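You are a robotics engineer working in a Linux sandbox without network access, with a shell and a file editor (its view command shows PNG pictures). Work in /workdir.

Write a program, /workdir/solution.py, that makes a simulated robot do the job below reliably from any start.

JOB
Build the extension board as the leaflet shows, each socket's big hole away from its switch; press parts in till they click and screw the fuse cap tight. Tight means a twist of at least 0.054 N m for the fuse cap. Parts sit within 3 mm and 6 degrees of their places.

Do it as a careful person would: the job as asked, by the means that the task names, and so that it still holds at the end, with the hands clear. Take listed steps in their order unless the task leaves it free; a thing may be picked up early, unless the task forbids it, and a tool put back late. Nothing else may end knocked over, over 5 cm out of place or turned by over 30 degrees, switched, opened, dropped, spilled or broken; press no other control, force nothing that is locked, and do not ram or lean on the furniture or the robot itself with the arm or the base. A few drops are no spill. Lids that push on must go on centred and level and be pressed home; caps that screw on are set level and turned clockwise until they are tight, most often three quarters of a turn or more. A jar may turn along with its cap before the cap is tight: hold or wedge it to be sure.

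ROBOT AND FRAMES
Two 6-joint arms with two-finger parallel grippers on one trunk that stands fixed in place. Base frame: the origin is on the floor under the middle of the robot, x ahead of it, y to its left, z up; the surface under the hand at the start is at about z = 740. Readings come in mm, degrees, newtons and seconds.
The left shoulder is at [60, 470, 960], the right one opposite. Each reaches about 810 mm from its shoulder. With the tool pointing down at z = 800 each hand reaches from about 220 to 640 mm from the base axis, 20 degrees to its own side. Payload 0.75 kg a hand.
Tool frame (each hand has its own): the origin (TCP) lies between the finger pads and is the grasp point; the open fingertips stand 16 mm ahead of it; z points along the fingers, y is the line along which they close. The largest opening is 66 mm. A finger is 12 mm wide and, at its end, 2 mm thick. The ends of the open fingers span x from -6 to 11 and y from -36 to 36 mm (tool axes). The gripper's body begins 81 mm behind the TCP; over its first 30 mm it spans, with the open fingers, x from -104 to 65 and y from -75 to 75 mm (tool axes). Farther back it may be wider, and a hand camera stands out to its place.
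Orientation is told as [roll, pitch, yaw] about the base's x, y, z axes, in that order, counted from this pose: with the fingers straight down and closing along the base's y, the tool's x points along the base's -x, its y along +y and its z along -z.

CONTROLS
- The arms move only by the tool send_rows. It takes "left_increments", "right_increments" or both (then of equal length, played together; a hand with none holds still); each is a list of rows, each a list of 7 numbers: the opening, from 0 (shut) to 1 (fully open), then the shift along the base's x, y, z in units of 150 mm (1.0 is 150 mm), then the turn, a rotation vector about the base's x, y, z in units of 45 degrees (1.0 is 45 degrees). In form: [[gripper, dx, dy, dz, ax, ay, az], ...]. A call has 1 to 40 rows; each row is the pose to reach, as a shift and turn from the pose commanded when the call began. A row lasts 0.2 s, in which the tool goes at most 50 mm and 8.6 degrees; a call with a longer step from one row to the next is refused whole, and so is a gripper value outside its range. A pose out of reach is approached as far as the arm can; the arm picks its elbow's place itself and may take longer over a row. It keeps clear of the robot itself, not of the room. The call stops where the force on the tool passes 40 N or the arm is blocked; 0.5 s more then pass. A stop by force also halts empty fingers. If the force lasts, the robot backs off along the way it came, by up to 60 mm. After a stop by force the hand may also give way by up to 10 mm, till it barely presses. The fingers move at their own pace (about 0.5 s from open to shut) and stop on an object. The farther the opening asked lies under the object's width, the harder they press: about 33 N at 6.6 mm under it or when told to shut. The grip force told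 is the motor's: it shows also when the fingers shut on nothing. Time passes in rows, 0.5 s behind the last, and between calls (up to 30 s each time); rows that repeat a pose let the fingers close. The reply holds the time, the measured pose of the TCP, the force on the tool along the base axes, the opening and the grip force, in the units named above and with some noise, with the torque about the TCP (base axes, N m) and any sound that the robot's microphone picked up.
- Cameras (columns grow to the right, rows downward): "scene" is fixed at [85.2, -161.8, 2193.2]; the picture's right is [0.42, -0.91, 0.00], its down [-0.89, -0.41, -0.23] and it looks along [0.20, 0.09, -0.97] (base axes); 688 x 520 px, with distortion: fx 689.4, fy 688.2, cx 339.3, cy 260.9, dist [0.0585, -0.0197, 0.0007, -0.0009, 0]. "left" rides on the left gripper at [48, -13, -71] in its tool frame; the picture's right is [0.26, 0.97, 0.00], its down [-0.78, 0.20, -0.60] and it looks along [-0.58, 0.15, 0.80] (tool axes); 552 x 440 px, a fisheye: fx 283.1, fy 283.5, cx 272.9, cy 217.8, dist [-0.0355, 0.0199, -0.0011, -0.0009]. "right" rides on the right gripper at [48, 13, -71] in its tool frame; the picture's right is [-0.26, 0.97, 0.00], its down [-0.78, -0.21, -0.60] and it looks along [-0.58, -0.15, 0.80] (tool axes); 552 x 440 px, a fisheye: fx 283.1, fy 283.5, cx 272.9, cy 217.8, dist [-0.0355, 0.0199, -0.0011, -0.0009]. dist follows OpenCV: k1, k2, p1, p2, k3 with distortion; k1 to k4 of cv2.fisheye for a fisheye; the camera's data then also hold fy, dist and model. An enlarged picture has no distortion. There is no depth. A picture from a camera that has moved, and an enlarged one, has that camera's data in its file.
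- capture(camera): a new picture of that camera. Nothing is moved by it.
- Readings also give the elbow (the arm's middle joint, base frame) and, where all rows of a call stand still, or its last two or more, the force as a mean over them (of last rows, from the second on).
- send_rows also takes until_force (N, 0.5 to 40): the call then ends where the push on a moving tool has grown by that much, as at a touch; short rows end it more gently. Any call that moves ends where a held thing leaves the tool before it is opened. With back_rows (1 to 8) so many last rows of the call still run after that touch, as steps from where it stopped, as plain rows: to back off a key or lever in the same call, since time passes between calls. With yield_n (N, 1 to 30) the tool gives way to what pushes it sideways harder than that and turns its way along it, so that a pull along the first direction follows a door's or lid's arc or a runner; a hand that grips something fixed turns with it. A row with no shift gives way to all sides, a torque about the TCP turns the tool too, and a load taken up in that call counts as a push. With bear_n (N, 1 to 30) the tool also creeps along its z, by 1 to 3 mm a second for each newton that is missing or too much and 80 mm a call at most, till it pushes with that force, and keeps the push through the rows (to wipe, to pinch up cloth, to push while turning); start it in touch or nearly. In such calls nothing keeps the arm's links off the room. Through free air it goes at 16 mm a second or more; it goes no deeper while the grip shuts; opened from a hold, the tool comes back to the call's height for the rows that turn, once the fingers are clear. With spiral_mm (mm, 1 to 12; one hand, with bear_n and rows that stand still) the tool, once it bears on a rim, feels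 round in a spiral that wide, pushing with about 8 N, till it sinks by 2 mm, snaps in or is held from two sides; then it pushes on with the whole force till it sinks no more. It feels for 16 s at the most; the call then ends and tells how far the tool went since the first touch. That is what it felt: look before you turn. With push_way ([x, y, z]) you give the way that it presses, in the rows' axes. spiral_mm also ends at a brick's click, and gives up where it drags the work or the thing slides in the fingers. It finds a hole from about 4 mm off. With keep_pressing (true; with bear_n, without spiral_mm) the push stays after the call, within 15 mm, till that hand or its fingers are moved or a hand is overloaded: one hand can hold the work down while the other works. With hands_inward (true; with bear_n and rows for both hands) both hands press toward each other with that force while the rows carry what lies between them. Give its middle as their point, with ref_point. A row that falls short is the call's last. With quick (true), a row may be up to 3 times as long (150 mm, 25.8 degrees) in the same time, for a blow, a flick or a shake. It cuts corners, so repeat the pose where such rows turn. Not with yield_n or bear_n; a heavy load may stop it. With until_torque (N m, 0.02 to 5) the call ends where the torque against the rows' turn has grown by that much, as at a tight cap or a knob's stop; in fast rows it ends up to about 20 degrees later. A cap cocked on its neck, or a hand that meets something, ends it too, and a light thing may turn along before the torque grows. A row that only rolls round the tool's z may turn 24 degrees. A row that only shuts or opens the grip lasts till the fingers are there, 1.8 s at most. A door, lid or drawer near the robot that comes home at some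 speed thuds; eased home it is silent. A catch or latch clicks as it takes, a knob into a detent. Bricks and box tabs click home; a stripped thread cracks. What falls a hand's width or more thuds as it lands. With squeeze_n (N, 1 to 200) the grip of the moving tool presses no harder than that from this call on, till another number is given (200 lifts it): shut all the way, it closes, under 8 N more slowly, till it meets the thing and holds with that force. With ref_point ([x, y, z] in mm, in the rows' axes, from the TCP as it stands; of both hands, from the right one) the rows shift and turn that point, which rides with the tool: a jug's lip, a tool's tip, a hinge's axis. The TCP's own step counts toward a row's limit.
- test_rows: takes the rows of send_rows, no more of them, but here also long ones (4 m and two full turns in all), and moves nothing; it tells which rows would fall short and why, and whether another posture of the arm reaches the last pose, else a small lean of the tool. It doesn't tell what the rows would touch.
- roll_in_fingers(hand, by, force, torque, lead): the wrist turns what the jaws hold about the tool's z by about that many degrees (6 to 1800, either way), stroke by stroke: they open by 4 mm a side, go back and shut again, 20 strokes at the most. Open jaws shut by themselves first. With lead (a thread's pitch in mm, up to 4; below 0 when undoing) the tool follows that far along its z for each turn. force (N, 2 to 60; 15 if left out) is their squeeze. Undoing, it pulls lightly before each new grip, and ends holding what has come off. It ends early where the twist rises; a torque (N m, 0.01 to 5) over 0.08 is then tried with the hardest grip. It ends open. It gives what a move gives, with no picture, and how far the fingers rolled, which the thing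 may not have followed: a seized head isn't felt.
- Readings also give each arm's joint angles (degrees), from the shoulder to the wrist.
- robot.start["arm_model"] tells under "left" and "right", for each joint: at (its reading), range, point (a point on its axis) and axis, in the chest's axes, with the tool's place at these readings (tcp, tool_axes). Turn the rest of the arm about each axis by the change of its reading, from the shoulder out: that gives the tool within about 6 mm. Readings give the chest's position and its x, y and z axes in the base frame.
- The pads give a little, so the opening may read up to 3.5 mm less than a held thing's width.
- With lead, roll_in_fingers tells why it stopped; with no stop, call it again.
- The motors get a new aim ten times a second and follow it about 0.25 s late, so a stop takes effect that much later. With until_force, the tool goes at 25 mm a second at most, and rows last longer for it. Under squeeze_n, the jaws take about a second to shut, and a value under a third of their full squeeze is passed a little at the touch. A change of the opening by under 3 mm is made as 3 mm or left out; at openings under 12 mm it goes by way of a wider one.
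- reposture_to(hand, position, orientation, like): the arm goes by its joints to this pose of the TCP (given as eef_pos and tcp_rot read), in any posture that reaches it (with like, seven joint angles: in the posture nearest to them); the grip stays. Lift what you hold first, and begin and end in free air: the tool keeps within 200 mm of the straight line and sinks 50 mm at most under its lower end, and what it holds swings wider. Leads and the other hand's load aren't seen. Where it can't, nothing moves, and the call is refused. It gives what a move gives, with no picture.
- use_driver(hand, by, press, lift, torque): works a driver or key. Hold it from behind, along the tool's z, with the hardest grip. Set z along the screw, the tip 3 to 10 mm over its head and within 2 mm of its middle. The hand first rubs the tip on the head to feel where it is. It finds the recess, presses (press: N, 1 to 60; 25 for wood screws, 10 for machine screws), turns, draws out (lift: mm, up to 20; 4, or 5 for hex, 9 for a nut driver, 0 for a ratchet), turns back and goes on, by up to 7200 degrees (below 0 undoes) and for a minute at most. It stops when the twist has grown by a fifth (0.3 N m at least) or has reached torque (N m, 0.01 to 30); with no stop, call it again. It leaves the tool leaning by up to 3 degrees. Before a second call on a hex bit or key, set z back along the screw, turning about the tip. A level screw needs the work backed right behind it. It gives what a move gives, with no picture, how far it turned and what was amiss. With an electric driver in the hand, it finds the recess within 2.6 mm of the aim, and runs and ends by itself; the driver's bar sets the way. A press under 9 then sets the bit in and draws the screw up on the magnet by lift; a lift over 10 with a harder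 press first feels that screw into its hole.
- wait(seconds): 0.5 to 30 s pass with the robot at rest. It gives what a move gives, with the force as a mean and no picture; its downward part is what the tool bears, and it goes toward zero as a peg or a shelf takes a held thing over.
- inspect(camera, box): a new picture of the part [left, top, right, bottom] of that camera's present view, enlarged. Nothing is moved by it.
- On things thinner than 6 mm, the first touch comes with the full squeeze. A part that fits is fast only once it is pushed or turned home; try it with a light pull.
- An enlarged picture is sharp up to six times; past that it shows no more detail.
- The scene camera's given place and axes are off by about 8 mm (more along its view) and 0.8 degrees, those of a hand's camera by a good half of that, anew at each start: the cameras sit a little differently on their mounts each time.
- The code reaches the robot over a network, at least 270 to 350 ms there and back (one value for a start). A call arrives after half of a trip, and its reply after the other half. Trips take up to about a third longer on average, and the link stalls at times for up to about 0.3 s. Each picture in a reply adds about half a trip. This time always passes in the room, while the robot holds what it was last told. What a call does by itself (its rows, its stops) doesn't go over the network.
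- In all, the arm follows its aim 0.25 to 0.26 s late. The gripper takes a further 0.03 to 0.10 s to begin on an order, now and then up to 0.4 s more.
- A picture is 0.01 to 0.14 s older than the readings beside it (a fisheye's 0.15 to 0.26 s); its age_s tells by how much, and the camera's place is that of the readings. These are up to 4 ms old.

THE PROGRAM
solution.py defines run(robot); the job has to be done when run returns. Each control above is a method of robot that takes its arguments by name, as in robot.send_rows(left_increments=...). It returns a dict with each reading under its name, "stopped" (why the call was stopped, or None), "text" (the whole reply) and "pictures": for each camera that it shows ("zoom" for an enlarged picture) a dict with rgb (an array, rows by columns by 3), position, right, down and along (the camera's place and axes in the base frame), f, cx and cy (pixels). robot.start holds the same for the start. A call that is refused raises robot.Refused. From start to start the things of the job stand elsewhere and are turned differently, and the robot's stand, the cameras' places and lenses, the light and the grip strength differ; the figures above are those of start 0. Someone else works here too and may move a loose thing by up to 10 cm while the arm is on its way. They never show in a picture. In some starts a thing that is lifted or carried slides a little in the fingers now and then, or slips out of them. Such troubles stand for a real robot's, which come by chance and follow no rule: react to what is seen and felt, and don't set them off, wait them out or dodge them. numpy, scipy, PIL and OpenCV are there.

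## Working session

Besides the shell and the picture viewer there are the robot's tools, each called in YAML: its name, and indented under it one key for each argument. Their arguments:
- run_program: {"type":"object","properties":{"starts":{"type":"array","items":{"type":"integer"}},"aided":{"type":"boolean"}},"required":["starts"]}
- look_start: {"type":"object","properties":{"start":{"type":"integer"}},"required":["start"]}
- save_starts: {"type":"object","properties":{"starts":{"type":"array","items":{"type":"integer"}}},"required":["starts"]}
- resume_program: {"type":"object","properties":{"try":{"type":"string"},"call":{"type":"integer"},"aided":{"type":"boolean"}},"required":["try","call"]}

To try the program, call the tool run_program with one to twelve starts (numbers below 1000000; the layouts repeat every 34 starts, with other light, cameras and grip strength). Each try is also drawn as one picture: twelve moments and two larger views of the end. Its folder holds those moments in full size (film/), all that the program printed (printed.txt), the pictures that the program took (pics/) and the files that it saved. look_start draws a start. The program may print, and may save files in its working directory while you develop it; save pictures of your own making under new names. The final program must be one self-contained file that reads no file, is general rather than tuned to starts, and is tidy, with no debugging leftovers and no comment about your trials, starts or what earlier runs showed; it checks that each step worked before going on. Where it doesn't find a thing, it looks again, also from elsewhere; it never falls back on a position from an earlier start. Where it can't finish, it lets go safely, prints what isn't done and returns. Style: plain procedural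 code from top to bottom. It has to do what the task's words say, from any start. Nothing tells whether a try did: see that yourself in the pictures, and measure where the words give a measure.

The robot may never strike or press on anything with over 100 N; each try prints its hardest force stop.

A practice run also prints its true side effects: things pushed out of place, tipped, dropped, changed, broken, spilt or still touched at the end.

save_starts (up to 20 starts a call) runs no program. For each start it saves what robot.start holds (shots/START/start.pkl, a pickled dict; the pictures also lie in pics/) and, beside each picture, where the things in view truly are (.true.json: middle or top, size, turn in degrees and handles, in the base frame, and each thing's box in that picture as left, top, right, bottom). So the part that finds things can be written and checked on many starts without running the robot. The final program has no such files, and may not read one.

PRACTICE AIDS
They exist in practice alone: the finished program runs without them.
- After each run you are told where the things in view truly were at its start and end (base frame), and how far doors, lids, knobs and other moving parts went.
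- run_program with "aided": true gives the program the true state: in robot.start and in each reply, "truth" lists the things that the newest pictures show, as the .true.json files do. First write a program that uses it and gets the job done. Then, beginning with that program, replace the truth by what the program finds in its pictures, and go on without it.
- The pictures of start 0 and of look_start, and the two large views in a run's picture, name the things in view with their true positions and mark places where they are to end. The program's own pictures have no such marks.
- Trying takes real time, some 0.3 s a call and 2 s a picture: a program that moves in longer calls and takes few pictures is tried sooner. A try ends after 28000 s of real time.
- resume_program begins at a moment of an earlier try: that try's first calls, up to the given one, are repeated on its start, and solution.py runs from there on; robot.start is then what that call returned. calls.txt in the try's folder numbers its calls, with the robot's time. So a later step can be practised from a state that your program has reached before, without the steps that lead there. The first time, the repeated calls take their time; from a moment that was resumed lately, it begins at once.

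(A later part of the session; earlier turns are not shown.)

```bash
cd /workdir && cat src/80_inserting.py src/85_screwing.py src/90_main.py dev/tracing.py
```

```text
# ---------------------------------------------------------------- putting parts in
# A part is tilted so that one corner of its foot dips into the hole, with room to spare. The corner is
# then moved against the hole's walls, and the part is righted as it goes down along them.

STEPS = [(name, at(20, y, 6)) for name, (y, _) in RAIL_PLACES.items()]
STEPS += [("surge guard", at(-108, 0, 6)), ("frame", at(0, 0, 29)), ("charger", at(-106, 24, 24))]
STEPS += [("socket", at(x, 24, 24)) for x in COLUMNS] + [("switch", at(x, -30, 24)) for x in COLUMNS]
STEPS += [("holder", at(-113, -30, 24)), ("lamp", at(-86, -30, 24)), ("cover", at(0, 0, 40))]
STEPS += [("fuse", at(-113, -30, 40)), ("cap", at(-113, -30, 52))]
# Each kind's foot: its size and its tilts along x and y; the room that its corner is given; and how far
# under the rim it lies when dipped, when fully worked in and when seated. The cover's holes go over the
# modules, so its corner is that of the modules and its room lies outward.
FEET = {kind: dict(zip(("size", "tilts", "spare", "dip", "depth", "guide"), map(np.array, values)))
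        for kinds, *values in (
            (RAIL_PLACES, (200, 12), (2, 23), 2.8, 4.3, 8, 7),
            (["surge guard"], (24, 40), (17, 10), 2.8, 3.8, 6, 5.5),
            (["frame"], (260, 104), (1.5, 3.8), 2.8, 3.6, 5.5, 5),
            (["charger"], (18, 40), (24, 11), 2.8, 4.7, 13, 16),
            (["socket"], (36, 40), (12, 11), 2.8, 4.7, 13, 16),
            (["switch"], (18, 25), (24, 18), 2.8, 4.5, 13, 16),
            (["holder"], (14, 14), (24, 24), 2.0, 3.6, 13, 16),
            (["lamp"], (10, 10), (24, 24), 1.8, 3.0, 13, 16),
            (["cover"], (240, 93), (9, 7), -2.8, 3.6, 4.5, 12),
            (["fuse"], (6, 6), (24, 24), 1.2, 2.2, 13, 20),
            (["cap"], (13, 13), (10, 10), -1.2, 1.6, 4, 8))
        for kind in kinds}


def look_at_board(world, arm, picture, place, doubt, but=None):
    T = world["board"]["pose"]
    others = [fingers(arm)] + ([(MODELS[arm["held"]["kind"]], held_pose(arm))] if arm["held"] else [])
    others += [(MODELS[but["kind"]], but["pose"])] if but else []
    covariance = about(T, apply(T, place[:3, 3]), (doubt, doubt, 1.0), (0.3, 0.3, doubt / 3))
    fit = locate(picture, board_model(world, but), T, covariance, others)
    trace("board", fit and round(fit["score"], 2), fit and twist_to(T @ place, fit["pose"] @ place), picture=picture, fits=[fit])
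    if not fit or fit["score"] < 0.4:
        raise Setback("the board isn't where it was")
    move_board(world, fit["pose"])


def line_up(world, arm, place, doubt):
    """Finds the held part and the board in one picture."""
    kind = arm["held"]["kind"]
    low, high = bounds(kind)
    rim = frame_points(low[0] - 45, high[0] + 45, low[1] - 45, high[1] + 45, FEET[kind]["guide"], 30)
    picture = hand_picture(world, arm, np.vstack([surroundings(kind, held_pose(arm), 6),
                                                  apply(world["board"]["pose"] @ place, rim)]))
    look_in_hand(arm, picture, [(board_model(world), world["board"]["pose"])])
    look_at_board(world, arm, picture, place, doubt)


def corners_of(kind):
    """The ways in which the foot of a part can lead: toward its corners, or all round."""
    if kind in ROUND:
        return list(rz(np.arange(0, 360, 45))[:, :2, 0])
    return [np.array(signs) for signs in ((1, 1), (-1, 1), (-1, -1), (1, -1))[:2 if kind == "cover" else 4]]


def dipped(kind, corner, sideways, depth, tilt):
    """The pose, from its seat, of a tilted part whose corner lies so far beyond its place and under the rim."""
    foot = FEET[kind]
    angles, point = foot["tilts"] * corner * tilt, np.r_[corner * foot["size"] / 2, 0]
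    return pose(rot((-angles[1], angles[0], 0)), point + np.r_[corner * sideways, foot["guide"] - depth]) @ pose(p=-point)


def best_corner(world, arm, place, tried):
    """The corner with which the hand has most room, and that rather pushes the board back than away."""
    kind, seat = arm["held"]["kind"], world["board"]["pose"] @ place
    maps, corners = relief(world), corners_of(kind)
    tools = np.array([seat @ dipped(kind, corner, 0, 4, 1) @ inv(arm["in hand"]) for corner in corners])
    q, final = joints_for(arm, tools), joints_for(arm, seat @ inv(arm["in hand"]))
    tips = clearances(maps[:1], tools, opened(TIP_POINTS, arm["opening"]))[0]
    points = np.vstack([opened(ROOT_POINTS, arm["opening"]), BODY_POINTS])
    body = clearances(maps[1:2], tools, points)[0]
    drift = seat[:2, :2].T @ (world["board"]["pose"] - world["home"])[:2, 3]
    eye = apply(tools, arm["camera"][None, :3, 3])[:, 0] - tools[:, :3, 3]
    costs = (np.abs(q - final).max(1) / 15 + np.maximum(6 - leeway(q), 0) * 3 + np.maximum(1 - tips, 0)
             + np.maximum(6 - body, 0) * 3 + 50 * near_stand(arm, q, points) + np.array(corners) @ drift * FEET[kind]["spare"] / 25
             + np.maximum(0.65 - eye[:, 2] / np.linalg.norm(eye, axis=1), 0) * 12
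             + [2 * sum(np.array_equal(corner, other) for other in tried) for corner in corners])
    trace("corners", costs, leeway(q).round(), tips.round(), body.round())
    return corners[costs.argmin()]


def height_left(world, arm, place):
    """How far the highest corner of the held part's foot stands above its seat."""
    foot = level(rectangle(*FEET[arm["held"]["kind"]]["size"]), 0)
    return apply(inv(world["board"]["pose"] @ place) @ held_pose(arm), foot)[:, 2].max()


def work_in(world, arm, place, corner):
    """Takes the held part from above its hole down into it; True if it went in."""
    kind = arm["held"]["kind"]
    size, _, spare, dip, depth, guide = FEET[kind].values()
    over, long = 0.7 * spare, size[0] > 100

    def tool(*stage):
        return world["board"]["pose"] @ place @ dipped(kind, corner, *stage) @ inv(arm["in hand"])

    glide(world, arm, tool(-spare, -8, 1), 15)
    line_up(world, arm, place, 2)
    point = apply(arm["in hand"], np.r_[corner * size / 2, 0])
    arrive(world, arm, tool(-spare, -3, 1), np.array([point, arm["in hand"][:3, 3]]), 1.0)
    trace("above", corner, cstate(world, arm, place, corner))
    sink(world, arm, tool(-spare, dip, 1), point)
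    trace("dipped", cstate(world, arm, place, corner), arm["force"])
    # Stages: sideways in x and y, depth, tilt along x and y, push along x and y, and the rows that it takes.
    stages = [(-spare, -spare, dip, 1, 1, 0, 0, 0)]
    if long:
        stages += [(over, -spare, dip + 0.5, 1, 1, 1, 0, 3), (over, -spare, dip + 0.5, 0, 1, 1, 0, 3)]
    stages += [(over, over, dip + 1, not long, 1, 1, 1, 3), (over, over, min(depth, 2 * dip + 1), 0, 0, 1, 1, 8),
               (0, 0, depth, 0, 0, 0, 0, 3)]
    for a, b in zip(stages, stages[1:]):
        rows = np.linspace(a, b, b[-1] + 1)[1:]
        path = joints_for(arm, np.array([tool(row[:2], row[2], row[3:5]) for row in rows]))
        pushes = (rows[:, 5:7] * corner * np.copysign(0.4, spare)) @ (world["board"]["pose"] @ place)[:3, :2].T
        follow(world, arm, path, [strain(arm, q, apply(true_pose(arm, q), point), push) for q, push in zip(path, pushes)])
        trace("stage", cstate(world, arm, place, corner), arm["force"])
    line_up(world, arm, place, 3)
    trace("in?", round(height_left(world, arm, place), 1), off(world, arm, place))
    return guide - height_left(world, arm, place) > 0.4 * min(depth, guide)


def press(world, arm, point, forces):
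    """Pushes down at a point, harder each time, till something clicks."""
    push, before, clicks = strain(arm, arm["target"], point, -UP), 0, arm["clicks"]
    for force in forces:
        ramp = np.r_[np.linspace(before, force, 5)[1:], force]
        reply, before = follow(world, arm, [arm["target"]] * 5, np.outer(ramp, push), pressing=True), force
        trace("press", force, twist_to(true_pose(arm, arm["target"]), tool_pose(arm)), arm["force"])
        if arm["clicks"] > clicks or reply["stopped"]:
            break
    follow(world, arm, [arm["target"]] * 2, pressing=True)


def press_with_fingertips(world, thing, offset):
    """Presses on a part, this far along it from its middle, with the shut fingers of the better placed hand."""
    kind, arms = thing["kind"], list(world["arms"].values())
    spot = apply(thing["place"], (offset, -7 if kind in ("frame", "cover") else 0, bounds(kind)[1][2]))
    maps, point = relief(world), apply(world["board"]["pose"], spot)
    tools = pose(ATTITUDES, point - ATTITUDES @ FINGERTIP)
    costs = np.array([tool_costs(arm, maps, raised(tools, 6), np.zeros(len(tools)), True) for arm in arms])
    if not np.isfinite(costs.min()):
        raise Setback(f"no hand can press on the {kind}")
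    arm, T = arms[costs.min(1).argmin()], tools[costs.min(0).argmin()]
    park(world, but=arm)
    arm["grip"], clicks = 0, arm["clicks"]
    travel(world, arm, joints_for(arm, raised(T, 40)))
    picture = hand_picture(world, arm, box_corners(point - 70, point + (70, 70, 0)))
    look_at_board(world, arm, picture, pose(p=spot), 4, thing)
    T = shifted(T, apply(world["board"]["pose"], spot) - point)
    arrive(world, arm, raised(T, 4 + thing["height"]), FINGERTIP[None], 1.2)
    glide(world, arm, T, 3)
    press(world, arm, apply(T, FINGERTIP), (8,) if kind == "fuse" else (12, 20, 27, 34, 41, 48))
    thing["clicked"] = arm["clicks"] > clicks
    arm["grip"] = 0
    rise(world, arm)
    return arm


def look_at_seat(world, arm, thing):
    """Notes how high a part that was let go stands above its seat. Outside its hole it is loose again."""
    kind, place = thing["kind"], thing["place"]
    picture = hand_picture(world, arm, surroundings(kind, thing["pose"], 35))
    look_at_board(world, arm, picture, place, 3, thing)
    others, guide = [fingers(arm), (board_model(world, thing), world["board"]["pose"])], FEET[kind]["guide"]
    swing = min(12, 600 / np.ptp(bounds(kind), axis=0).max())
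    inside, outside = (locate(picture, MODELS[kind], raised(thing["pose"], height), covariance, others, good=0.9)
                       for height, covariance in ((1, spread((0.3, 0.3, guide / 3), swing / 12)),
                                                  (guide, spread(4, swing))))
    scores = [fit["score"] if fit else 0 for fit in (inside, outside)]
    trace("seat", kind, np.array(scores), [twist_to(np.eye(4), inv(thing["pose"]) @ fit["pose"]) for fit in (inside, outside) if fit], picture=picture, fits=[inside])
    if max(scores) < 0.45:
        thing["state"] = "dropped"
        raise Setback(f"the {kind} isn't at its place")
    T = outside["pose"] if scores[1] > scores[0] + 0.1 else inside["pose"]
    thing["height"] = apply(inv(thing["pose"]) @ T, level(rectangle(*FEET[kind]["size"]), 0))[:, 2].max()
    if thing["height"] > guide - 1:
        thing.update(state="loose", pose=T, propped=True)
        raise Setback(f"the {kind} lies outside its place")


def is_home(world, arm, thing):
    """The rails and the fuse only rest in their seats; all other parts click."""
    if thing["clicked"]:
        return True
    look_at_seat(world, arm, thing)
    return thing["kind"] in (*RAIL_PLACES, "fuse") and thing["height"] < 2


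def release_height(kind):
    """How far above its seat a part is let go, where the fingers can't follow it all the way."""
    return float(FEET[kind]["guide"] - FEET[kind]["depth"] + 1.5) if kind in ("cover", "fuse", "cap") else 0.0


def insert(world, arm, place):
    """Brings the held part into its place, presses it as far as the grip allows, and lets it go."""
    thing, tried, clicks = arm["held"], [], arm["clicks"]
    kind = thing["kind"]
    park(world, but=arm)
    above = raised(world["board"]["pose"] @ place @ inv(arm["in hand"]), HOVER + release_height(kind))
    travel(world, arm, joints_for(arm, above))
    line_up(world, arm, place, 4)
    checkpoint(world, "above%d" % world["step"])
    for _ in range(8):
        tried.append(best_corner(world, arm, place, tried))
        if work_in(world, arm, place, tried[-1]):
            break
        glide(world, arm, raised(tool_pose(arm), 8 + FEET[kind]["guide"] - height_left(world, arm, place)))
    else:
        raise Setback(f"the {kind} doesn't go in")
    trace("TRIES", kind, len(tried))
    if kind == "cap":
        turn_cap(world, arm, clear_turn(world, arm, arm["target"])[1])
    elif not release_height(kind) and arm["clicks"] == clicks:
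        glide(world, arm, raised(true_pose(arm, arm["target"]), -max(height_left(world, arm, place) - 1, 0)), 3)
        if arm["clicks"] == clicks:
            press(world, arm, apply(world["board"]["pose"] @ place, middle(kind)),
                  (12,) if kind in RAIL_PLACES else (12, 20, 27))
    let_go(world, arm, 9 if kind == "cap" else 2.5)
    thing.update(state="seated", place=place, pose=world["board"]["pose"] @ place, height=0.0,
                 clicked=arm["clicks"] > clicks)
    rise(world, arm)
    return thing


# ---------------------------------------------------------------- screwing the cap on
# The wrist turns it stroke by stroke with a light grip, which slips before the thread could strip.

PITCH, TWIST, CAP_GRIP = 2.0, 0.08, 23.0


def clear_turn(world, arm, q):
    """The widest range of the last joint in which the hand's body keeps clear of everything."""
    angles = np.arange(-156.0, 157, 4)
    path = np.c_[np.tile(q[:5], (len(angles), 1)), angles]
    gaps = clearances(relief(world)[2:], true_pose(arm, path), BODY_POINTS)[0]
    blocked = np.r_[-1, np.flatnonzero((gaps < 5) | near_stand(arm, path, BODY_POINTS)), len(angles)]
    widest = np.diff(blocked).argmax()
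    if np.diff(blocked)[widest] < 10:
        raise Setback("the hand has no room to turn the cap")
    return angles[blocked[widest] + 1], angles[blocked[widest + 1] - 1]


def turn_cap(world, arm, last):
    """One clockwise stroke up to this angle of the last joint; True if the growing twist ended it."""
    set_grip(world, arm, 0, squeeze_n=10)
    angles = np.arange(0, last - arm["target"][5], 8)[1:]
    if not len(angles):
        return False
    path = joints_for(arm, raised(true_pose(arm, arm["target"]), -PITCH * angles / 360))
    path[:, 5] += angles
    reply = follow(world, arm, path, pressing=True, until_torque=TWIST)
    trace("stroke", angles[-1], arm["joints"][5], twist_to(true_pose(arm, path[-1]), tool_pose(arm))[:3], reply[arm["hand"] + "_moment"], arm["force"], arm["opening"])
    return "torque" in (reply["stopped"] or "")


def screw_tight(world, cap):
    """Goes on till the cap is right down and has twice stopped the wrist."""
    def grip_pose(R):
        return pose(R, apply(cap["pose"], (0, 0, cap["height"] + CAP_GRIP)))

    def upright(arm):
        return np.r_[joints_for(arm, raised(grip_pose(DOWN), 30))[:5], 0]

    arm, stops = min(world["arms"].values(), key=lambda arm: (leeway(upright(arm)) < 2, is_parked(arm))), 0
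    park(world, but=arm)
    for _ in range(12):
        q = upright(arm)
        q[5], last = clear_turn(world, arm, joints_for(arm, grip_pose(DOWN)))
        arm["grip"] = 40
        travel(world, arm, q)
        look_at_seat(world, arm, cap)
        if stops >= 2 and cap["height"] < 1.5:
            return
        T = grip_pose(true_pose(arm, q)[:3, :3])
        arrive(world, arm, raised(T, 8), np.array([(0, 0, 9)]), 0.8)
        glide(world, arm, T, 3)
        stops = stops + 1 if turn_cap(world, arm, last) else 0
        set_grip(world, arm, 40)
        rise(world, arm, 30)
    raise Setback("the cap doesn't get tight")


# ---------------------------------------------------------------- the job

def get_ready(world):
    """Maps the table and calibrates both arms."""
    for postures in (PARKED, ASIDE):
        for hand, arm in world["arms"].items():
            reposture(world, arm, postures[hand])
        try:
            survey(world, scene_view(world))
            break
        except Setback as setback:
            print(f"Looking again: {setback}.")
    else:
        raise Setback("the board and the leaflet aren't to be found")
    trace([(t["kind"], round(t["merit"], 2)) for t in world["things"]])
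    for arm in world["arms"].values():
        if not calibrate(world, arm):
            remap(world)
            if not calibrate(world, arm):
                raise Setback(f"the {arm['hand']} arm can't be calibrated")
    world["room"] = room_heights(world)
    search(world)


def fit_part(world, kind, place):
    """Does one step of the leaflet, going on from wherever an earlier attempt has left it."""
    thing = next((thing for thing in things_of(world, kind, ["seated"])
                  if norm((thing["place"] - place)[:3, 3]) < 1), None)
    if thing is None:
        arm = next((arm for arm in world["arms"].values() if arm["held"]), None)
        if arm is None:
            move = fetch(world, kind, raised(world["board"]["pose"] @ place, release_height(kind)))
            arm = move["arm"]
            arm["place"] = pose((inv(world["board"]["pose"]) @ move["to"])[:3, :3], place[:3, 3])
        thing = insert(world, arm, arm["place"])
        if kind != "cap" and is_home(world, arm, thing):
            return
    if kind == "cap":
        return screw_tight(world, thing)
    for offset in (22, -30, 74) if FEET[kind]["size"][0] > 100 else (0, 0):
        if thing["clicked"] or is_home(world, press_with_fingertips(world, thing, offset), thing):
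            return
    raise Setback(f"the {kind} doesn't go home")


def clear_hands(world, keep=()):
    """Lifts the hands off the work and puts down what they hold, but for these kinds."""
    for arm in world["arms"].values():
        if not arm["held"] and arm["grip"] == 0 and arm["opening"] > 3:
            set_grip(world, arm, arm["opening"] + 8)
        if tool_pose(arm)[2, 3] < TABLE + 110:
            rise(world, arm)
        if arm["held"] and arm["held"]["kind"] not in keep:
            put_aside(world, arm)


def do_step(world, kind, place):
    """True once the part is home; after each setback the hands are cleared and the map is renewed."""
    for attempt in range(8):
        try:
            if attempt:
                clear_hands(world, keep=["fuse"])
                remap(world)
            fit_part(world, kind, place)
            return True
        except (Setback, world["robot"].Refused) as setback:
            print(f"Setback: {setback}.")
    return False


def run(robot):
    robot = Counted(robot)
    world = {"robot": robot, "arms": {hand: new_arm(robot.start, hand) for hand in HANDS}, "moves": 0}
    TRACE["world"] = world
    take_readings(world, robot.start)
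    try:
        get_ready(world)
    except (Setback, robot.Refused) as setback:
        print(f"Nothing is done: {setback}.")
        return
    checkpoint(world, "cal")
    build(world, 0)


def build(world, first):
    for number, (kind, place) in list(enumerate(STEPS))[first:]:
        world["step"] = number
        trace("=====", number, kind)
        if not do_step(world, kind, place):
            print("Not done:", ", ".join(kind for kind, _ in STEPS[number:]) + ".")
            break
        checkpoint(world, "done%d" % number)
    else:
        print("The extension board is built and its fuse cap is tight.")
    try:
        clear_hands(world)
        park(world)
    except (Setback, world["robot"].Refused) as setback:
        print(f"The hands aren't parked: {setback}.")
import pickle,time,os,sys
from PIL import Image
np.set_printoptions(precision=2,suppress=True,linewidth=220)
TRACE={'n':0,'world':None}
import builtins
def log(*a,**k):
    with open('log.txt','a') as f: builtins.print(*a,file=f)
def print(*a,**k):
    log(*a);builtins.print(*a,flush=True)
def trace(*a,picture=None,fits=()):
    tag=''
    if picture is not None:
        TRACE['n']+=1;tag='#%d'%TRACE['n']
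        im=(255*(picture['rgb']/255.)**.7).astype(np.uint8)
        for r in fits:
            if r is None: continue
            px=project(picture,apply(r['pose'],r['edges']['points']))[0]
            for (u,v),m in zip(px,r['matched']):
                cv2.circle(im,(int(round(u)),int(round(v))),1,(0,255,0) if m>.5 else (255,0,255),-1)
        Image.fromarray(im).save('o%03d.jpg'%TRACE['n'],quality=88)
        pickle.dump({'jpg':cv2.imencode('.jpg',picture['rgb'],[1,96])[1],**{k:v for k,v in picture.items() if k not in('rgb','smooth')},
           'fits':[r and r['pose'] for r in fits],'tag':a[:2],'arms':{h:{k:v for k,v in arm.items() if k!='lens'} for h,arm in TRACE['world']['arms'].items()},
           'things':TRACE['world']['things']},open('p%03d.pkl'%TRACE['n'],'wb'))
    log('[%d]'%TRACE['world']['robot'].calls,*[str(x).replace('np.float64','') for x in a],tag,flush=True)
KNOWN=('time_s','eef_pos','tcp_rot','wrist_force','mean force','moment','opening','gripper_force','joint angles','elbow','chest position','chest axes','stops so far')
class Counted:
    def __init__(s,robot,calls=0): s.r=robot;s.calls=calls;s.start=robot.start;s.Refused=robot.Refused;s.last=robot.start
    def __getattr__(s,name):
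        def f(**k):
            r=getattr(s.r,name)(**k);s.calls+=1;s.last=r
            extra=[l for l in r['text'].split('\n') if l.split(':')[0].replace('left_','').replace('right_','') not in KNOWN and 'joints allow' not in l and name!='inspect']
            if extra: log('[%d] ROBOT'%s.calls,name,' | '.join(extra)[:400])
            return r
        return f
def checkpoint(world,name):
    pickle.dump({**{k:v for k,v in world.items() if k not in('robot','room','table')},'table':np.packbits(world['table']),'calls':world['robot'].calls,'start':{'pictures':{'scene':world['robot'].start['pictures']['scene']}}},open('ck_%s.pkl'%name,'wb'))
    log('CHECKPOINT',name,world['robot'].calls)
def restore(robot,f):
    w=pickle.load(open(f,'rb'));w['robot']=Counted(robot,w['calls']);w['robot'].start=w['start'];TRACE['world']=w
    w['table']=np.unpackbits(w['table']).reshape(MAP_SIZE)>0;w['room']=room_heights(w);take_readings(w,robot.start);return w
```

```bash
cd /workdir && for k in 0 1 4 9; do echo "== $k"; grep -E "TRIES|Setback|ROBOT|Nothing|Not done" runs/048_start$k/log.txt | cut -c1-200 | head -70; done
```

```text
== 0
[94] TRIES live rail 1 
[131] TRIES neutral rail 1 
[169] TRIES earth rail 1 
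Setback: the earth rail lies outside its place.
[250] TRIES earth rail 4 
[294] TRIES surge guard 1 
[297] ROBOT send_rows heard: snap
[334] TRIES frame 1 
[337] ROBOT send_rows heard: snap
[377] TRIES charger 1 
[380] ROBOT send_rows heard: snap
[406] TRIES socket 1 
[410] ROBOT send_rows heard: snap
[434] TRIES socket 1 
[437] ROBOT send_rows heard: snap
[462] TRIES socket 1 
[465] ROBOT send_rows heard: snap
[507] TRIES socket 1 
[511] ROBOT send_rows heard: snap
[533] TRIES switch 1 
[536] ROBOT send_rows heard: snap
[560] TRIES switch 1 
[576] ROBOT send_rows heard: snap
[601] TRIES switch 1 
[604] ROBOT send_rows heard: snap
[643] TRIES switch 1 
[645] ROBOT send_rows heard: snap
[683] TRIES holder 1 
[686] ROBOT send_rows heard: snap
[739] TRIES lamp 1 
[741] ROBOT send_rows heard: snap
[783] TRIES cover 1 
[798] ROBOT send_rows heard: snap
[827] TRIES fuse 1 
[867] TRIES cap 1 
Setback: the cap lies outside its place.
[909] TRIES cap 1 
[946] ROBOT send_rows stopped in row 22 (left hand): the torque grew by the amount asked; the commanded pose is now the measured one
[959] ROBOT send_rows stopped in row 3 (left hand): the torque grew by the amount asked; the commanded pose is now the measured one
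== 1
[109] TRIES live rail 2 
[141] TRIES neutral rail 1 
[178] TRIES earth rail 1 
[206] TRIES surge guard 1 
[210] ROBOT send_rows stopped in row 4 (left hand): the force on the tool passed its limit at 47 N (the readings are from after the stop); the commanded pose is now the measured one
[220] ROBOT send_rows heard: snap
[254] TRIES frame 1 
[257] ROBOT send_rows heard: snap
[314] ROBOT send_rows stopped in row 8 (left hand): the force on the tool passed its limit at 42 N (the readings are from after the stop); the commanded pose is now the measured one
Setback: the left arm was stopped: stopped in row 8 (left hand): the force on the tool passed its limit at 42 N (the readings are from after the stop); the commanded pose is now the measured one.
[353] TRIES charger 1 
[356] ROBOT send_rows heard: snap
[380] TRIES socket 1 
[383] ROBOT send_rows heard: snap
[405] TRIES socket 1 
[407] ROBOT send_rows heard: snap
[430] TRIES socket 1 
[433] ROBOT send_rows heard: snap
[469] TRIES socket 1 
[472] ROBOT send_rows heard: snap
[512] TRIES switch 1 
[515] ROBOT send_rows heard: snap
[553] TRIES switch 1 
[555] ROBOT send_rows heard: snap
[591] TRIES switch 1 
[593] ROBOT send_rows heard: snap
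Setback: no hand can get at the switch.
Setback: no hand can get at the switch.
Setback: no hand can get at the switch.
Setback: no hand can get at the switch.
Setback: no hand can get at the switch.
Setback: no hand can get at the switch.
Setback: no hand can get at the switch.
Setback: no hand can get at the switch.
Not done: switch, holder, lamp, cover, fuse, cap.
== 4
[15] ROBOT send_rows the left upper arm leant on something, up to 44 N | hardest press of base, trunk or arm so far: 41 N | stopped in row 28 (left hand): the arm was blocked (upper arm on something o
Nothing is done: the left arm was stopped: stopped in row 28 (left hand): the arm was blocked (upper arm on something outside); the commanded pose is now the measured one.
== 9
[90] TRIES live rail 1 
[124] TRIES neutral rail 1 
[161] TRIES earth rail 1 
[204] TRIES surge guard 2 
[208] ROBOT send_rows heard: snap
[211] ROBOT send_rows stopped in row 5 (right hand): the held thing left the tool; the commanded pose is now the measured one
Setback: the right arm was stopped: stopped in row 5 (right hand): the held thing left the tool; the commanded pose is now the measured one.
[275] TRIES frame 2 
[292] ROBOT send_rows heard: snap
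[332] TRIES charger 1 
[334] ROBOT send_rows heard: snap
[358] TRIES socket 1 
[361] ROBOT send_rows heard: snap
[386] TRIES socket 1 
[389] ROBOT send_rows heard: snap
[414] TRIES socket 1 
[417] ROBOT send_rows heard: snap
[441] TRIES socket 1 
[444] ROBOT send_rows heard: snap
[481] TRIES switch 1 
[484] ROBOT send_rows heard: snap
[523] TRIES switch 1 
[526] ROBOT send_rows heard: snap
[566] TRIES switch 1 
[569] ROBOT send_rows heard: snap
[629] TRIES switch 3 
[631] ROBOT send_rows heard: snap
[682] TRIES holder 1 
[685] ROBOT send_rows heard: snap
[738] TRIES lamp 1 
[741] ROBOT send_rows heard: snap
[778] TRIES cover 1 
[791] ROBOT send_rows heard: snap
[814] TRIES fuse 1 
[883] TRIES cap 4 
[918] ROBOT send_rows stopped in row 18 (right hand): the torque grew by the amount asked; the commanded pose is now the measured one
[928] ROBOT send_rows stopped in row 3 (right hand): the torque grew by the amount asked; the commanded pose is now the measured one
```

```bash
cd /workdir && awk '/===== 5 charger/,/===== 6/' runs/048_start1/log.txt | cut -c1-170 | head -70
```

```text
[260] ===== 5 charger 
[260] plan charger left True 3.9 45 [240.05 -89.12 748.84] [411.92 332.59 764.53] tilts [28, 55] 
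[263] look charger [(0.85), (0.45)] [-1.98 -2.06 -0.26  0.32 -0.12  0.11] #76
[265] at grasp [ 0.74  0.14  0.74  0.18 -0.08 -0.25] [-2.   4.9  1.9] 
[266] shut 43.6 45 [ 2.83 -1.09  0.87 -0.26 -0.4   0.03] [-1.7  3.5  1.7] 
[268] in hand charger [0.22 0.89 0.83] [-0.83  1.02 -1.1   0.33 -0.1  -0.2 ] #77
[271] in hand charger [0.82 0.94 0.87] [-1.    1.24 -1.47 -0.21 -0.23 -0.23] #78
[271] board 0.81 [ 0.57 -0.47 -0.9   0.02 -0.42 -0.17] #79
CHECKPOINT above5 271
[271] corners [  3.12 112.24 110.69   1.44] [37. 19. 21. 18.] [16. 15. 14. 16.] [ 40. -31. -30.  37.] 
[273] in hand charger [0.98 0.94 0.87] [-1.    1.24 -1.47 -0.21 -0.23 -0.23] #80
[273] board 0.81 [-0.08 -0.06  0.46 -0.03 -0.09 -0.02] #81
[275] above [ 1 -1] [-3.56 -2.69 -2.74 11.08 23.92  0.2 ] 
[277] dipped [-3.27 -2.3   4.96 11.03 23.9   0.28] [ 0.  -0.8  2.9] 
[278] stage [-0.34  0.32  5.2  11.1  24.32  0.51] [ 5.9  0.7 -2.5] 
[279] stage [ 7.17  1.31  5.08  0.39 -0.64 -0.2 ] [-6.7 -0.9 13. ] 
[280] stage [ 7.11  1.14  4.97 -0.19 -1.35 -0.32] [-9.9 -0.5 18.2] 
[282] in hand charger [0.42 0.51 0.75] [ -2.95   1.35  -7.11   0.28 -13.78  -0.86] #82
[282] board 0.84 [-0.88  0.21 -0.63 -0.12 -0.07  0.48] #83
[282] in? 14.3 [-0.51  0.48 12.19 -0.43 12.32 -0.02] 
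[283] corners [  2.63 205.81 202.58   3.41] [37. 10. 11. 31.] [16.  9.  6. 16.] [ 30. -61. -61.  27.] 
[285] in hand charger [0.85 0.51 0.77] [ -2.95   1.35  -7.11   0.28 -13.78  -0.86] #84
[285] board 0.82 [-0.15  0.83  0.11  0.12  0.11 -0.27] #85
[286] above [1 1] [ -2.93  -2.55  -2.08 -11.    24.07   0.14] 
[289] dipped [ -2.99  -3.35   4.6  -11.28  23.88   0.23] [-3.3 -0.1  4. ] 
[290] stage [  0.77   1.88   5.15 -11.25  24.     0.57] [-6.1  2.7  4.6] 
[291] stage [ 3.92  6.48 -0.05  0.66 -0.79  0.63] [-6.3  1.3 19.9] 
[292] stage [ 3.71  6.53  0.28  0.62 -0.99  0.54] [-0.4 -2.9 24.7] 
[294] in hand charger [0.9  0.51 0.78] [ -2.95   1.35  -7.11   0.28 -13.78  -0.86] #86
[294] board 0.76 [ 6.48 -1.66 -1.13 -0.16 -0.2  -1.37] #87
[294] in? 15.6 [ 0.11  0.65 15.29  0.43 -0.83  1.91] 
[295] corners [  4.93 209.38 205.5    3.01] [36.  9. 11. 32.] [16.  9.  6. 16.] [ 30. -62. -62.  27.] 
[297] in hand charger [0.85 0.46 0.81] [ -2.95   1.35  -7.11   0.28 -13.78  -0.86] #88
[297] board 0.81 [ 0.28 -0.58  1.01 -0.    0.02 -0.35] #89
[298] above [ 1 -1] [-3.54 -2.86 -2.37 10.87 24.11  0.15] 
[300] dipped [-3.7  -2.5   4.13 10.61 24.07  0.35] [ 0.3 -0.5  2.2] 
[301] stage [-0.25  0.32  4.91 10.9  24.2   0.31] [ 4.9  1.7 -2.9] 
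[302] stage [ 2.44  0.42  3.17 -0.77  0.27  0.09] [-7.4 -0.2 20.2] 
[303] stage [ 2.3  -0.24  2.61 -1.25  0.05  0.17] [-13.2  -2.6  27.3] 
[305] in hand charger [0.68 0.44 0.78] [ -3.29   1.34  -9.19   0.58 -18.55  -0.76] #90
[305] board 0.8 [-0.14  1.5  -1.09 -0.11  0.15  0.1 ] #91
[305] in? 14.4 [-0.54  0.91 13.37 -0.84  4.94  0.26] 
[306] corners [  4.58 238.65 234.09   4.91] [34.  6.  7. 37.] [16.  7.  5. 16.] [ 26. -72. -71.  24.] 
[308] in hand charger [0.89 0.45 0.71] [ -3.29   1.34  -9.19   0.58 -18.55  -0.76] #92
[308] board 0.85 [ 0.27  0.23  0.89 -0.05 -0.18 -0.1 ] #93
[310] above [1 1] [ -2.05  -2.51  -2.58 -10.91  23.85   0.08] 
[312] dipped [ -2.54  -2.32   4.4  -10.9   23.83   0.12] [-1.7  0.5  3. ] 
[313] stage [  1.27   2.02   4.59 -11.15  23.78   0.5 ] [-6.5  2.8  3.7] 
[314] ROBOT send_rows stopped in row 8 (left hand): the force on the tool passed its limit at 42 N (the readings are from after the stop); the commanded pose is now the m
Setback: the left arm was stopped: stopped in row 8 (left hand): the force on the tool passed its limit at 42 N (the readings are from after the stop); the commanded pose
[318] in hand charger [0.76 0.41 0.8 ] [ -2.85   1.15  -9.5    0.43 -18.59  -0.76] #94
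[320] put down [ 0.58 -0.87  0.19  0.07 -0.14  0.04] [-1.  -0.7  6.3] 
[332] found {} [] #95
[332] found {} [] 
[332] plan charger left True 2.9 45 [482.37 460.5  748.84] [418.27 332.59 763.24] tilts [38, 45] 
[335] look charger [(0.86), (0.43)] [ 0.31  1.68 -0.1  -0.05 -0.21  0.51] #96
[338] at grasp [-0.43  0.16 -0.    0.23  0.08  0.18] [-5.3  1.6  2.1] 
[339] shut 43.6 45 [ 0.76  0.06 -0.03  0.2  -0.05  0.12] [-6.   1.6  2.9] 
[341] in hand charger [0.44 0.91 0.84] [ 1.02  1.09 -1.08 -0.04 -0.12  0.22] #97
[343] in hand charger [1.01 0.94 0.85] [ 1.02  1.09 -1.08 -0.04 -0.12  0.22] #98
[343] board 0.78 [ 5.78 -2.02 -0.05 -0.05 -0.1  -1.49] #99
CHECKPOINT above5 343
[343] corners [ 3.84 47.05 44.53  0.63] [38. 22. 26. 13.] [15. 14. 15. 15.] [45. -9. -9. 42.] 
[345] in hand charger [1.   0.97 0.89] [ 1.02  1.09 -1.08 -0.04 -0.12  0.22] #100
[345] board 0.79 [ 0.14  0.06  0.79  0.2  -0.04 -0.05] #101
[346] above [ 1 -1] [-2.6  -2.97 -3.03 11.03 23.97 -0.08] 
[348] dipped [-2.75 -3.58  4.88 11.06 23.81 -0.05] [0.4 0.2 1.9] 
[349] stage [-0.97 -0.75  5.98 11.14 23.96  0.45] [ 6.4  1.1 -2.4] 
[350] stage [ 2.57  1.44 10.39  0.22  0.06  0.06] [-3.1 -1.   2.3] 
[351] stage [ 1.9   0.81 13.49 -0.07 -0.15 -0.21] [-7.  -1.8  3.2] 
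```

```bash
cd /workdir && awk '/===== 2 earth/,/===== 3/' runs/048_start0/log.txt | cut -c1-190 | head -90
```

```text
[138] ===== 2 earth rail 
[138] plan earth rail left True 1.4 7.7 [377.38 300.31 740.  ] [461.61 -10.34 746.61] tilts [10, 10] 
[140] look earth rail [(0.89)] [0.92 6.77 1.06 0.45 0.1  0.33] #44
[143] at grasp [-0.19 -0.91  1.11 -0.08  0.01 -0.08] [ 0.8 -0.5  2.2] 
[144] shut 6.8 7.7 [-0.5  -0.91  0.91 -0.09  0.01 -0.09] [-0.5  1.   4.9] 
[146] in hand earth rail [0.37 0.8  0.74] [ 2.11  0.27 -0.66  0.17  0.1  -0.02] #45
[150] in hand earth rail [0.82 0.81 0.71] [ 2.11  0.27 -0.66  0.17  0.1  -0.02] #46
[150] board 0.73 [ 0.22 -0.97 -0.71  0.22  0.14 -0.29] #47
CHECKPOINT above2 150
[150] corners [61.51 62.64  3.85  3.05] [-13. -13.  17.  16.] [-2. -3.  9. 10.] [18. 17. 29. 30.] 
[155] in hand earth rail [0.8  0.79 0.71] [ 2.11  0.27 -0.66  0.17  0.1  -0.02] #48
[155] board 0.6 [-0.1   0.11  0.34  0.23  0.1   0.34] #49
[158] above [ 1 -1] [-3.75 -2.15 -1.77 22.96  2.25 -0.07] 
[160] dipped [-4.28 -2.42  5.89 22.77  2.3   0.34] [-2.5  4.5  2.7] 
[161] stage [ 0.41 -3.13  5.63 22.69  2.1   0.31] [-5.2  9.5  1.1] 
[162] stage [ 2.53 -3.67  5.27 22.87 -0.01 -0.14] [ 6.6 -7.2 -3.8] 
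[163] stage [ 1.96 -0.73  4.   23.17 -0.16 -0.2 ] [ 7.3 -7.9 -3.1] 
[164] stage [ 3.38  4.    5.64 -0.17 -0.19 -0.35] [-9.  10.7  3.9] 
[165] stage [ 3.31  3.82  5.7  -0.27 -0.29 -0.38] [-5.8  4.9  2.8] 
[169] in hand earth rail [0.52 0.85 0.79] [ 1.79  0.6   0.28 -0.13 -0.73  0.34] #50
[169] board 0.77 [-5.43 -3.56 -0.45 -0.1   0.26 -0.61] #51
[169] in? 2.3 [ 0.69  0.82  0.49  0.36 -1.03 -0.09] 
[169] TRIES earth rail 1 
[171] press 12 [-2.77 -3.94  2.21  0.43 -0.79 -0.72] [ 1.2 -4.6 19.2] 
[175] board 0.82 [0.64 0.19 0.54 0.12 0.03 0.06] #52
[175] seat earth rail [0.75 0.86] [array([-0.35,  0.1 ,  1.44, -0.19,  0.09,  0.08]), array([-1.67, -0.17,  4.05, -1.15,  1.29,  0.07])] #53
Setback: the earth rail lies outside its place.
[185] found {} [] #54
[185] found {} [] 
[185] plan earth rail left True 2.2 7.7 [456.84 -12.92 750.4 ] [456.94 -14.57 746.33] tilts [13, 15] 
[187] look earth rail [(0.82)] [-0.   -1.09 -0.76 -0.37  1.06 -0.02] #55
[190] at grasp [-1.09  0.77 -1.1   0.24  0.12 -0.16] [-2.5  2.6  2.2] 
[191] shut 6.8 7.7 [-0.49  0.96 -1.39  0.23  0.12 -0.05] [-5.1  6.3  3.8] 
[193] in hand earth rail [0.49 0.79 0.71] [ 1.03 -0.19  1.77  1.17 -1.05 -0.33] #56
[195] in hand earth rail [0.81 0.78 0.72] [ 1.03 -0.19  1.77  1.17 -1.05 -0.33] #57
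[195] board 0.68 [-3.07  0.93  0.19  0.22 -0.12 -0.08] #58
CHECKPOINT above2 195
[195] corners [61.72 62.51  4.9   4.84] [-13. -13.  11.  17.] [-3. -3.  9.  9.] [16. 15. 27. 29.] 
[198] in hand earth rail [0.49 0.78 0.7 ] [ 0.46  0.62  2.58  0.08 -1.8   0.07] #59
[198] board 0.69 [ 0.24 -0.29 -0.15 -0.02 -0.38  0.22] #60
[199] above [ 1 -1] [-3.07 -2.63 -4.87 22.98  1.87  0.02] 
[200] dipped [-4.93 -2.25  4.13 22.82  2.4   0.25] [-1.7  2.4  1.2] 
[201] stage [ 0.06 -2.48  4.04 22.66  2.49  0.06] [-5.3  9.1  1.7] 
[202] stage [ 1.65 -3.03  1.87 22.89  0.09 -0.1 ] [ 5.6 -6.3 -2.2] 
[203] stage [ 1.67 -2.21  0.76 23.2  -0.09  0.19] [ 6.9 -6.4 -3.3] 
[204] stage [ 2.49  2.14  1.64  0.05 -0.17 -0.02] [-7.6  9.3  4.9] 
[205] stage [ 2.44  1.89  1.85 -0.14 -0.17 -0.06] [-8.7  7.9  4.7] 
[207] in hand earth rail [0.47 0.82 0.71] [ 0.81  0.36  1.93 -0.2  -0.77 -0.06] #61
[207] board 0.64 [-1.78 -1.88 -0.2  -0.13 -0.1  -1.12] #62
[207] in? 7.2 [ 0.53 -1.86  5.5  -0.02  0.97  1.24] 
[208] corners [62.28 63.23  4.84  7.09] [-13. -13.  11.  17.] [-3. -4.  9. 10.] [16. 15. 27. 29.] 
[211] in hand earth rail [0.67 0.69 0.71] [-1.11  0.55  5.01  1.02 -2.34 -0.12] #63
[211] board 0.65 [ 0.19 -1.11  0.39 -0.09 -0.07  0.17] #64
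[213] above [-1 -1] [-2.57 -2.55 -3.14 22.81 -2.05  0.09] 
[215] dipped [-2.17 -1.51  5.25 22.5  -2.05  0.15] [-1.3  3.3  3.2] 
[216] stage [ 4.5  -5.06  5.18 22.86 -1.75  0.17] [ 6.2 -7.8 -4.1] 
[217] stage [ 2.9  -2.56  4.61 22.68  0.07 -0.03] [-4.5  6.5  3.2] 
[218] stage [ 3.11 -0.9   4.61 22.92 -0.06  0.55] [ 6.8 -8.2 -3.1] 
[219] stage [ 1.25  2.83  5.13  0.03 -0.19  0.79] [-6.9  6.6  3.6] 
[220] stage [-0.65  0.16  5.02 -0.19 -0.05  0.23] [-8.5  9.2  4.7] 
[222] in hand earth rail [0.54 0.87 0.8 ] [ 0.93  0.49  2.14 -0.54 -0.81  0.39] #65
[222] board 0.66 [-1.24  0.97 -0.3  -0.04  0.14 -0.48] #66
[222] in? 7.8 [-0.47 -0.47  4.94  1.57  1.53  0.58] 
[223] corners [62.09 63.02  6.94  7.17] [-13. -13.  11.  17.] [-3. -3.  9. 10.] [17. 16. 28. 29.] 
[226] in hand earth rail [0.71 0.66 0.73] [-1.06  0.41  4.96  0.89 -2.89  0.35] #67
[226] board 0.63 [ 0.52 -1.23  0.05  0.04  0.15  0.16] #68
[227] above [-1 -1] [-3.23 -2.82 -2.33 22.92 -2.15  0.13] 
[229] dipped [-3.27 -2.43  4.55 22.79 -2.19 -0.04] [ 0.  -0.4  1.6] 
[230] stage [ 3.74 -4.8   5.15 22.5  -1.6   0.28] [ 5.7 -8.  -3.9] 
[231] stage [ 1.16 -2.62  2.18 22.69 -0.18  0.26] [-4.5  5.9  3.2] 
[232] stage [ 2.52  0.91  4.86 22.75 -0.02  0.82] [ 5.8 -7.3 -3.6] 
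[233] stage [ 1.47  2.25  5.01 -0.24 -0.22  0.39] [-6.1  7.4  5.3] 
[234] stage [-1.23  0.2   5.18 -0.25 -0.28 -0.05] [-9.2  8.9  4.7] 
[236] in hand earth rail [0.79 0.86 0.81] [ 0.47  0.62  2.78 -0.54 -1.14  0.23] #69
[236] board 0.66 [-0.69  0.15 -0.12  0.   -0.06 -0.3 ] #70
[236] in? 6.9 [-0.1  -1.04  4.3   1.05  1.46  0.69] 
[237] corners [62.39 63.06  8.77  7.21] [-13. -13.  12.  18.] [-3. -4.  9. 10.] [17. 16. 28. 30.] 
[240] in hand earth rail [0.72 0.61 0.7 ] [ 0.47  0.62  2.78 -0.54 -1.14  0.23] #71
[240] board 0.71 [ 0.31 -0.37 -0.14  0.04  0.02  0.17] #72
[241] above [ 1 -1] [-2.26 -3.42 -3.67 22.87  1.57  0.16] 
[243] dipped [-2.34 -3.13  4.01 22.95  1.64  0.12] [ 0.7 -1.4  1.8] 
[244] stage [ 0.41 -3.87  6.17 22.65  2.3   0.2 ] [-5.3  9.3  3.6] 
[245] stage [ 2.37 -4.61  5.74 22.99 -0.    0.15] [ 5.8 -6.9 -3.6] 
[246] stage [ 1.81 -1.07  4.96 23.27 -0.17  0.01] [ 7.6 -8.4 -4.2] 
[247] stage [ 3.13  4.15  5.97 -0.3  -0.24 -0.36] [-7.5 10.   4.4] 
[248] stage [ 3.11  3.92  5.96 -0.49 -0.24 -0.3 ] [-10.7   9.1   5.2] 
[250] in hand earth rail [0.76 0.77 0.79] [ 0.16  0.65  3.71 -0.16 -2.04  0.37] #73
[250] board 0.66 [-6.12 -3.4  -0.1  -0.15  0.02 -0.48] #74
[250] in? 1.9 [ 0.63  1.01  0.06 -0.8  -1.01 -0.05] 
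[250] TRIES earth rail 4 
```

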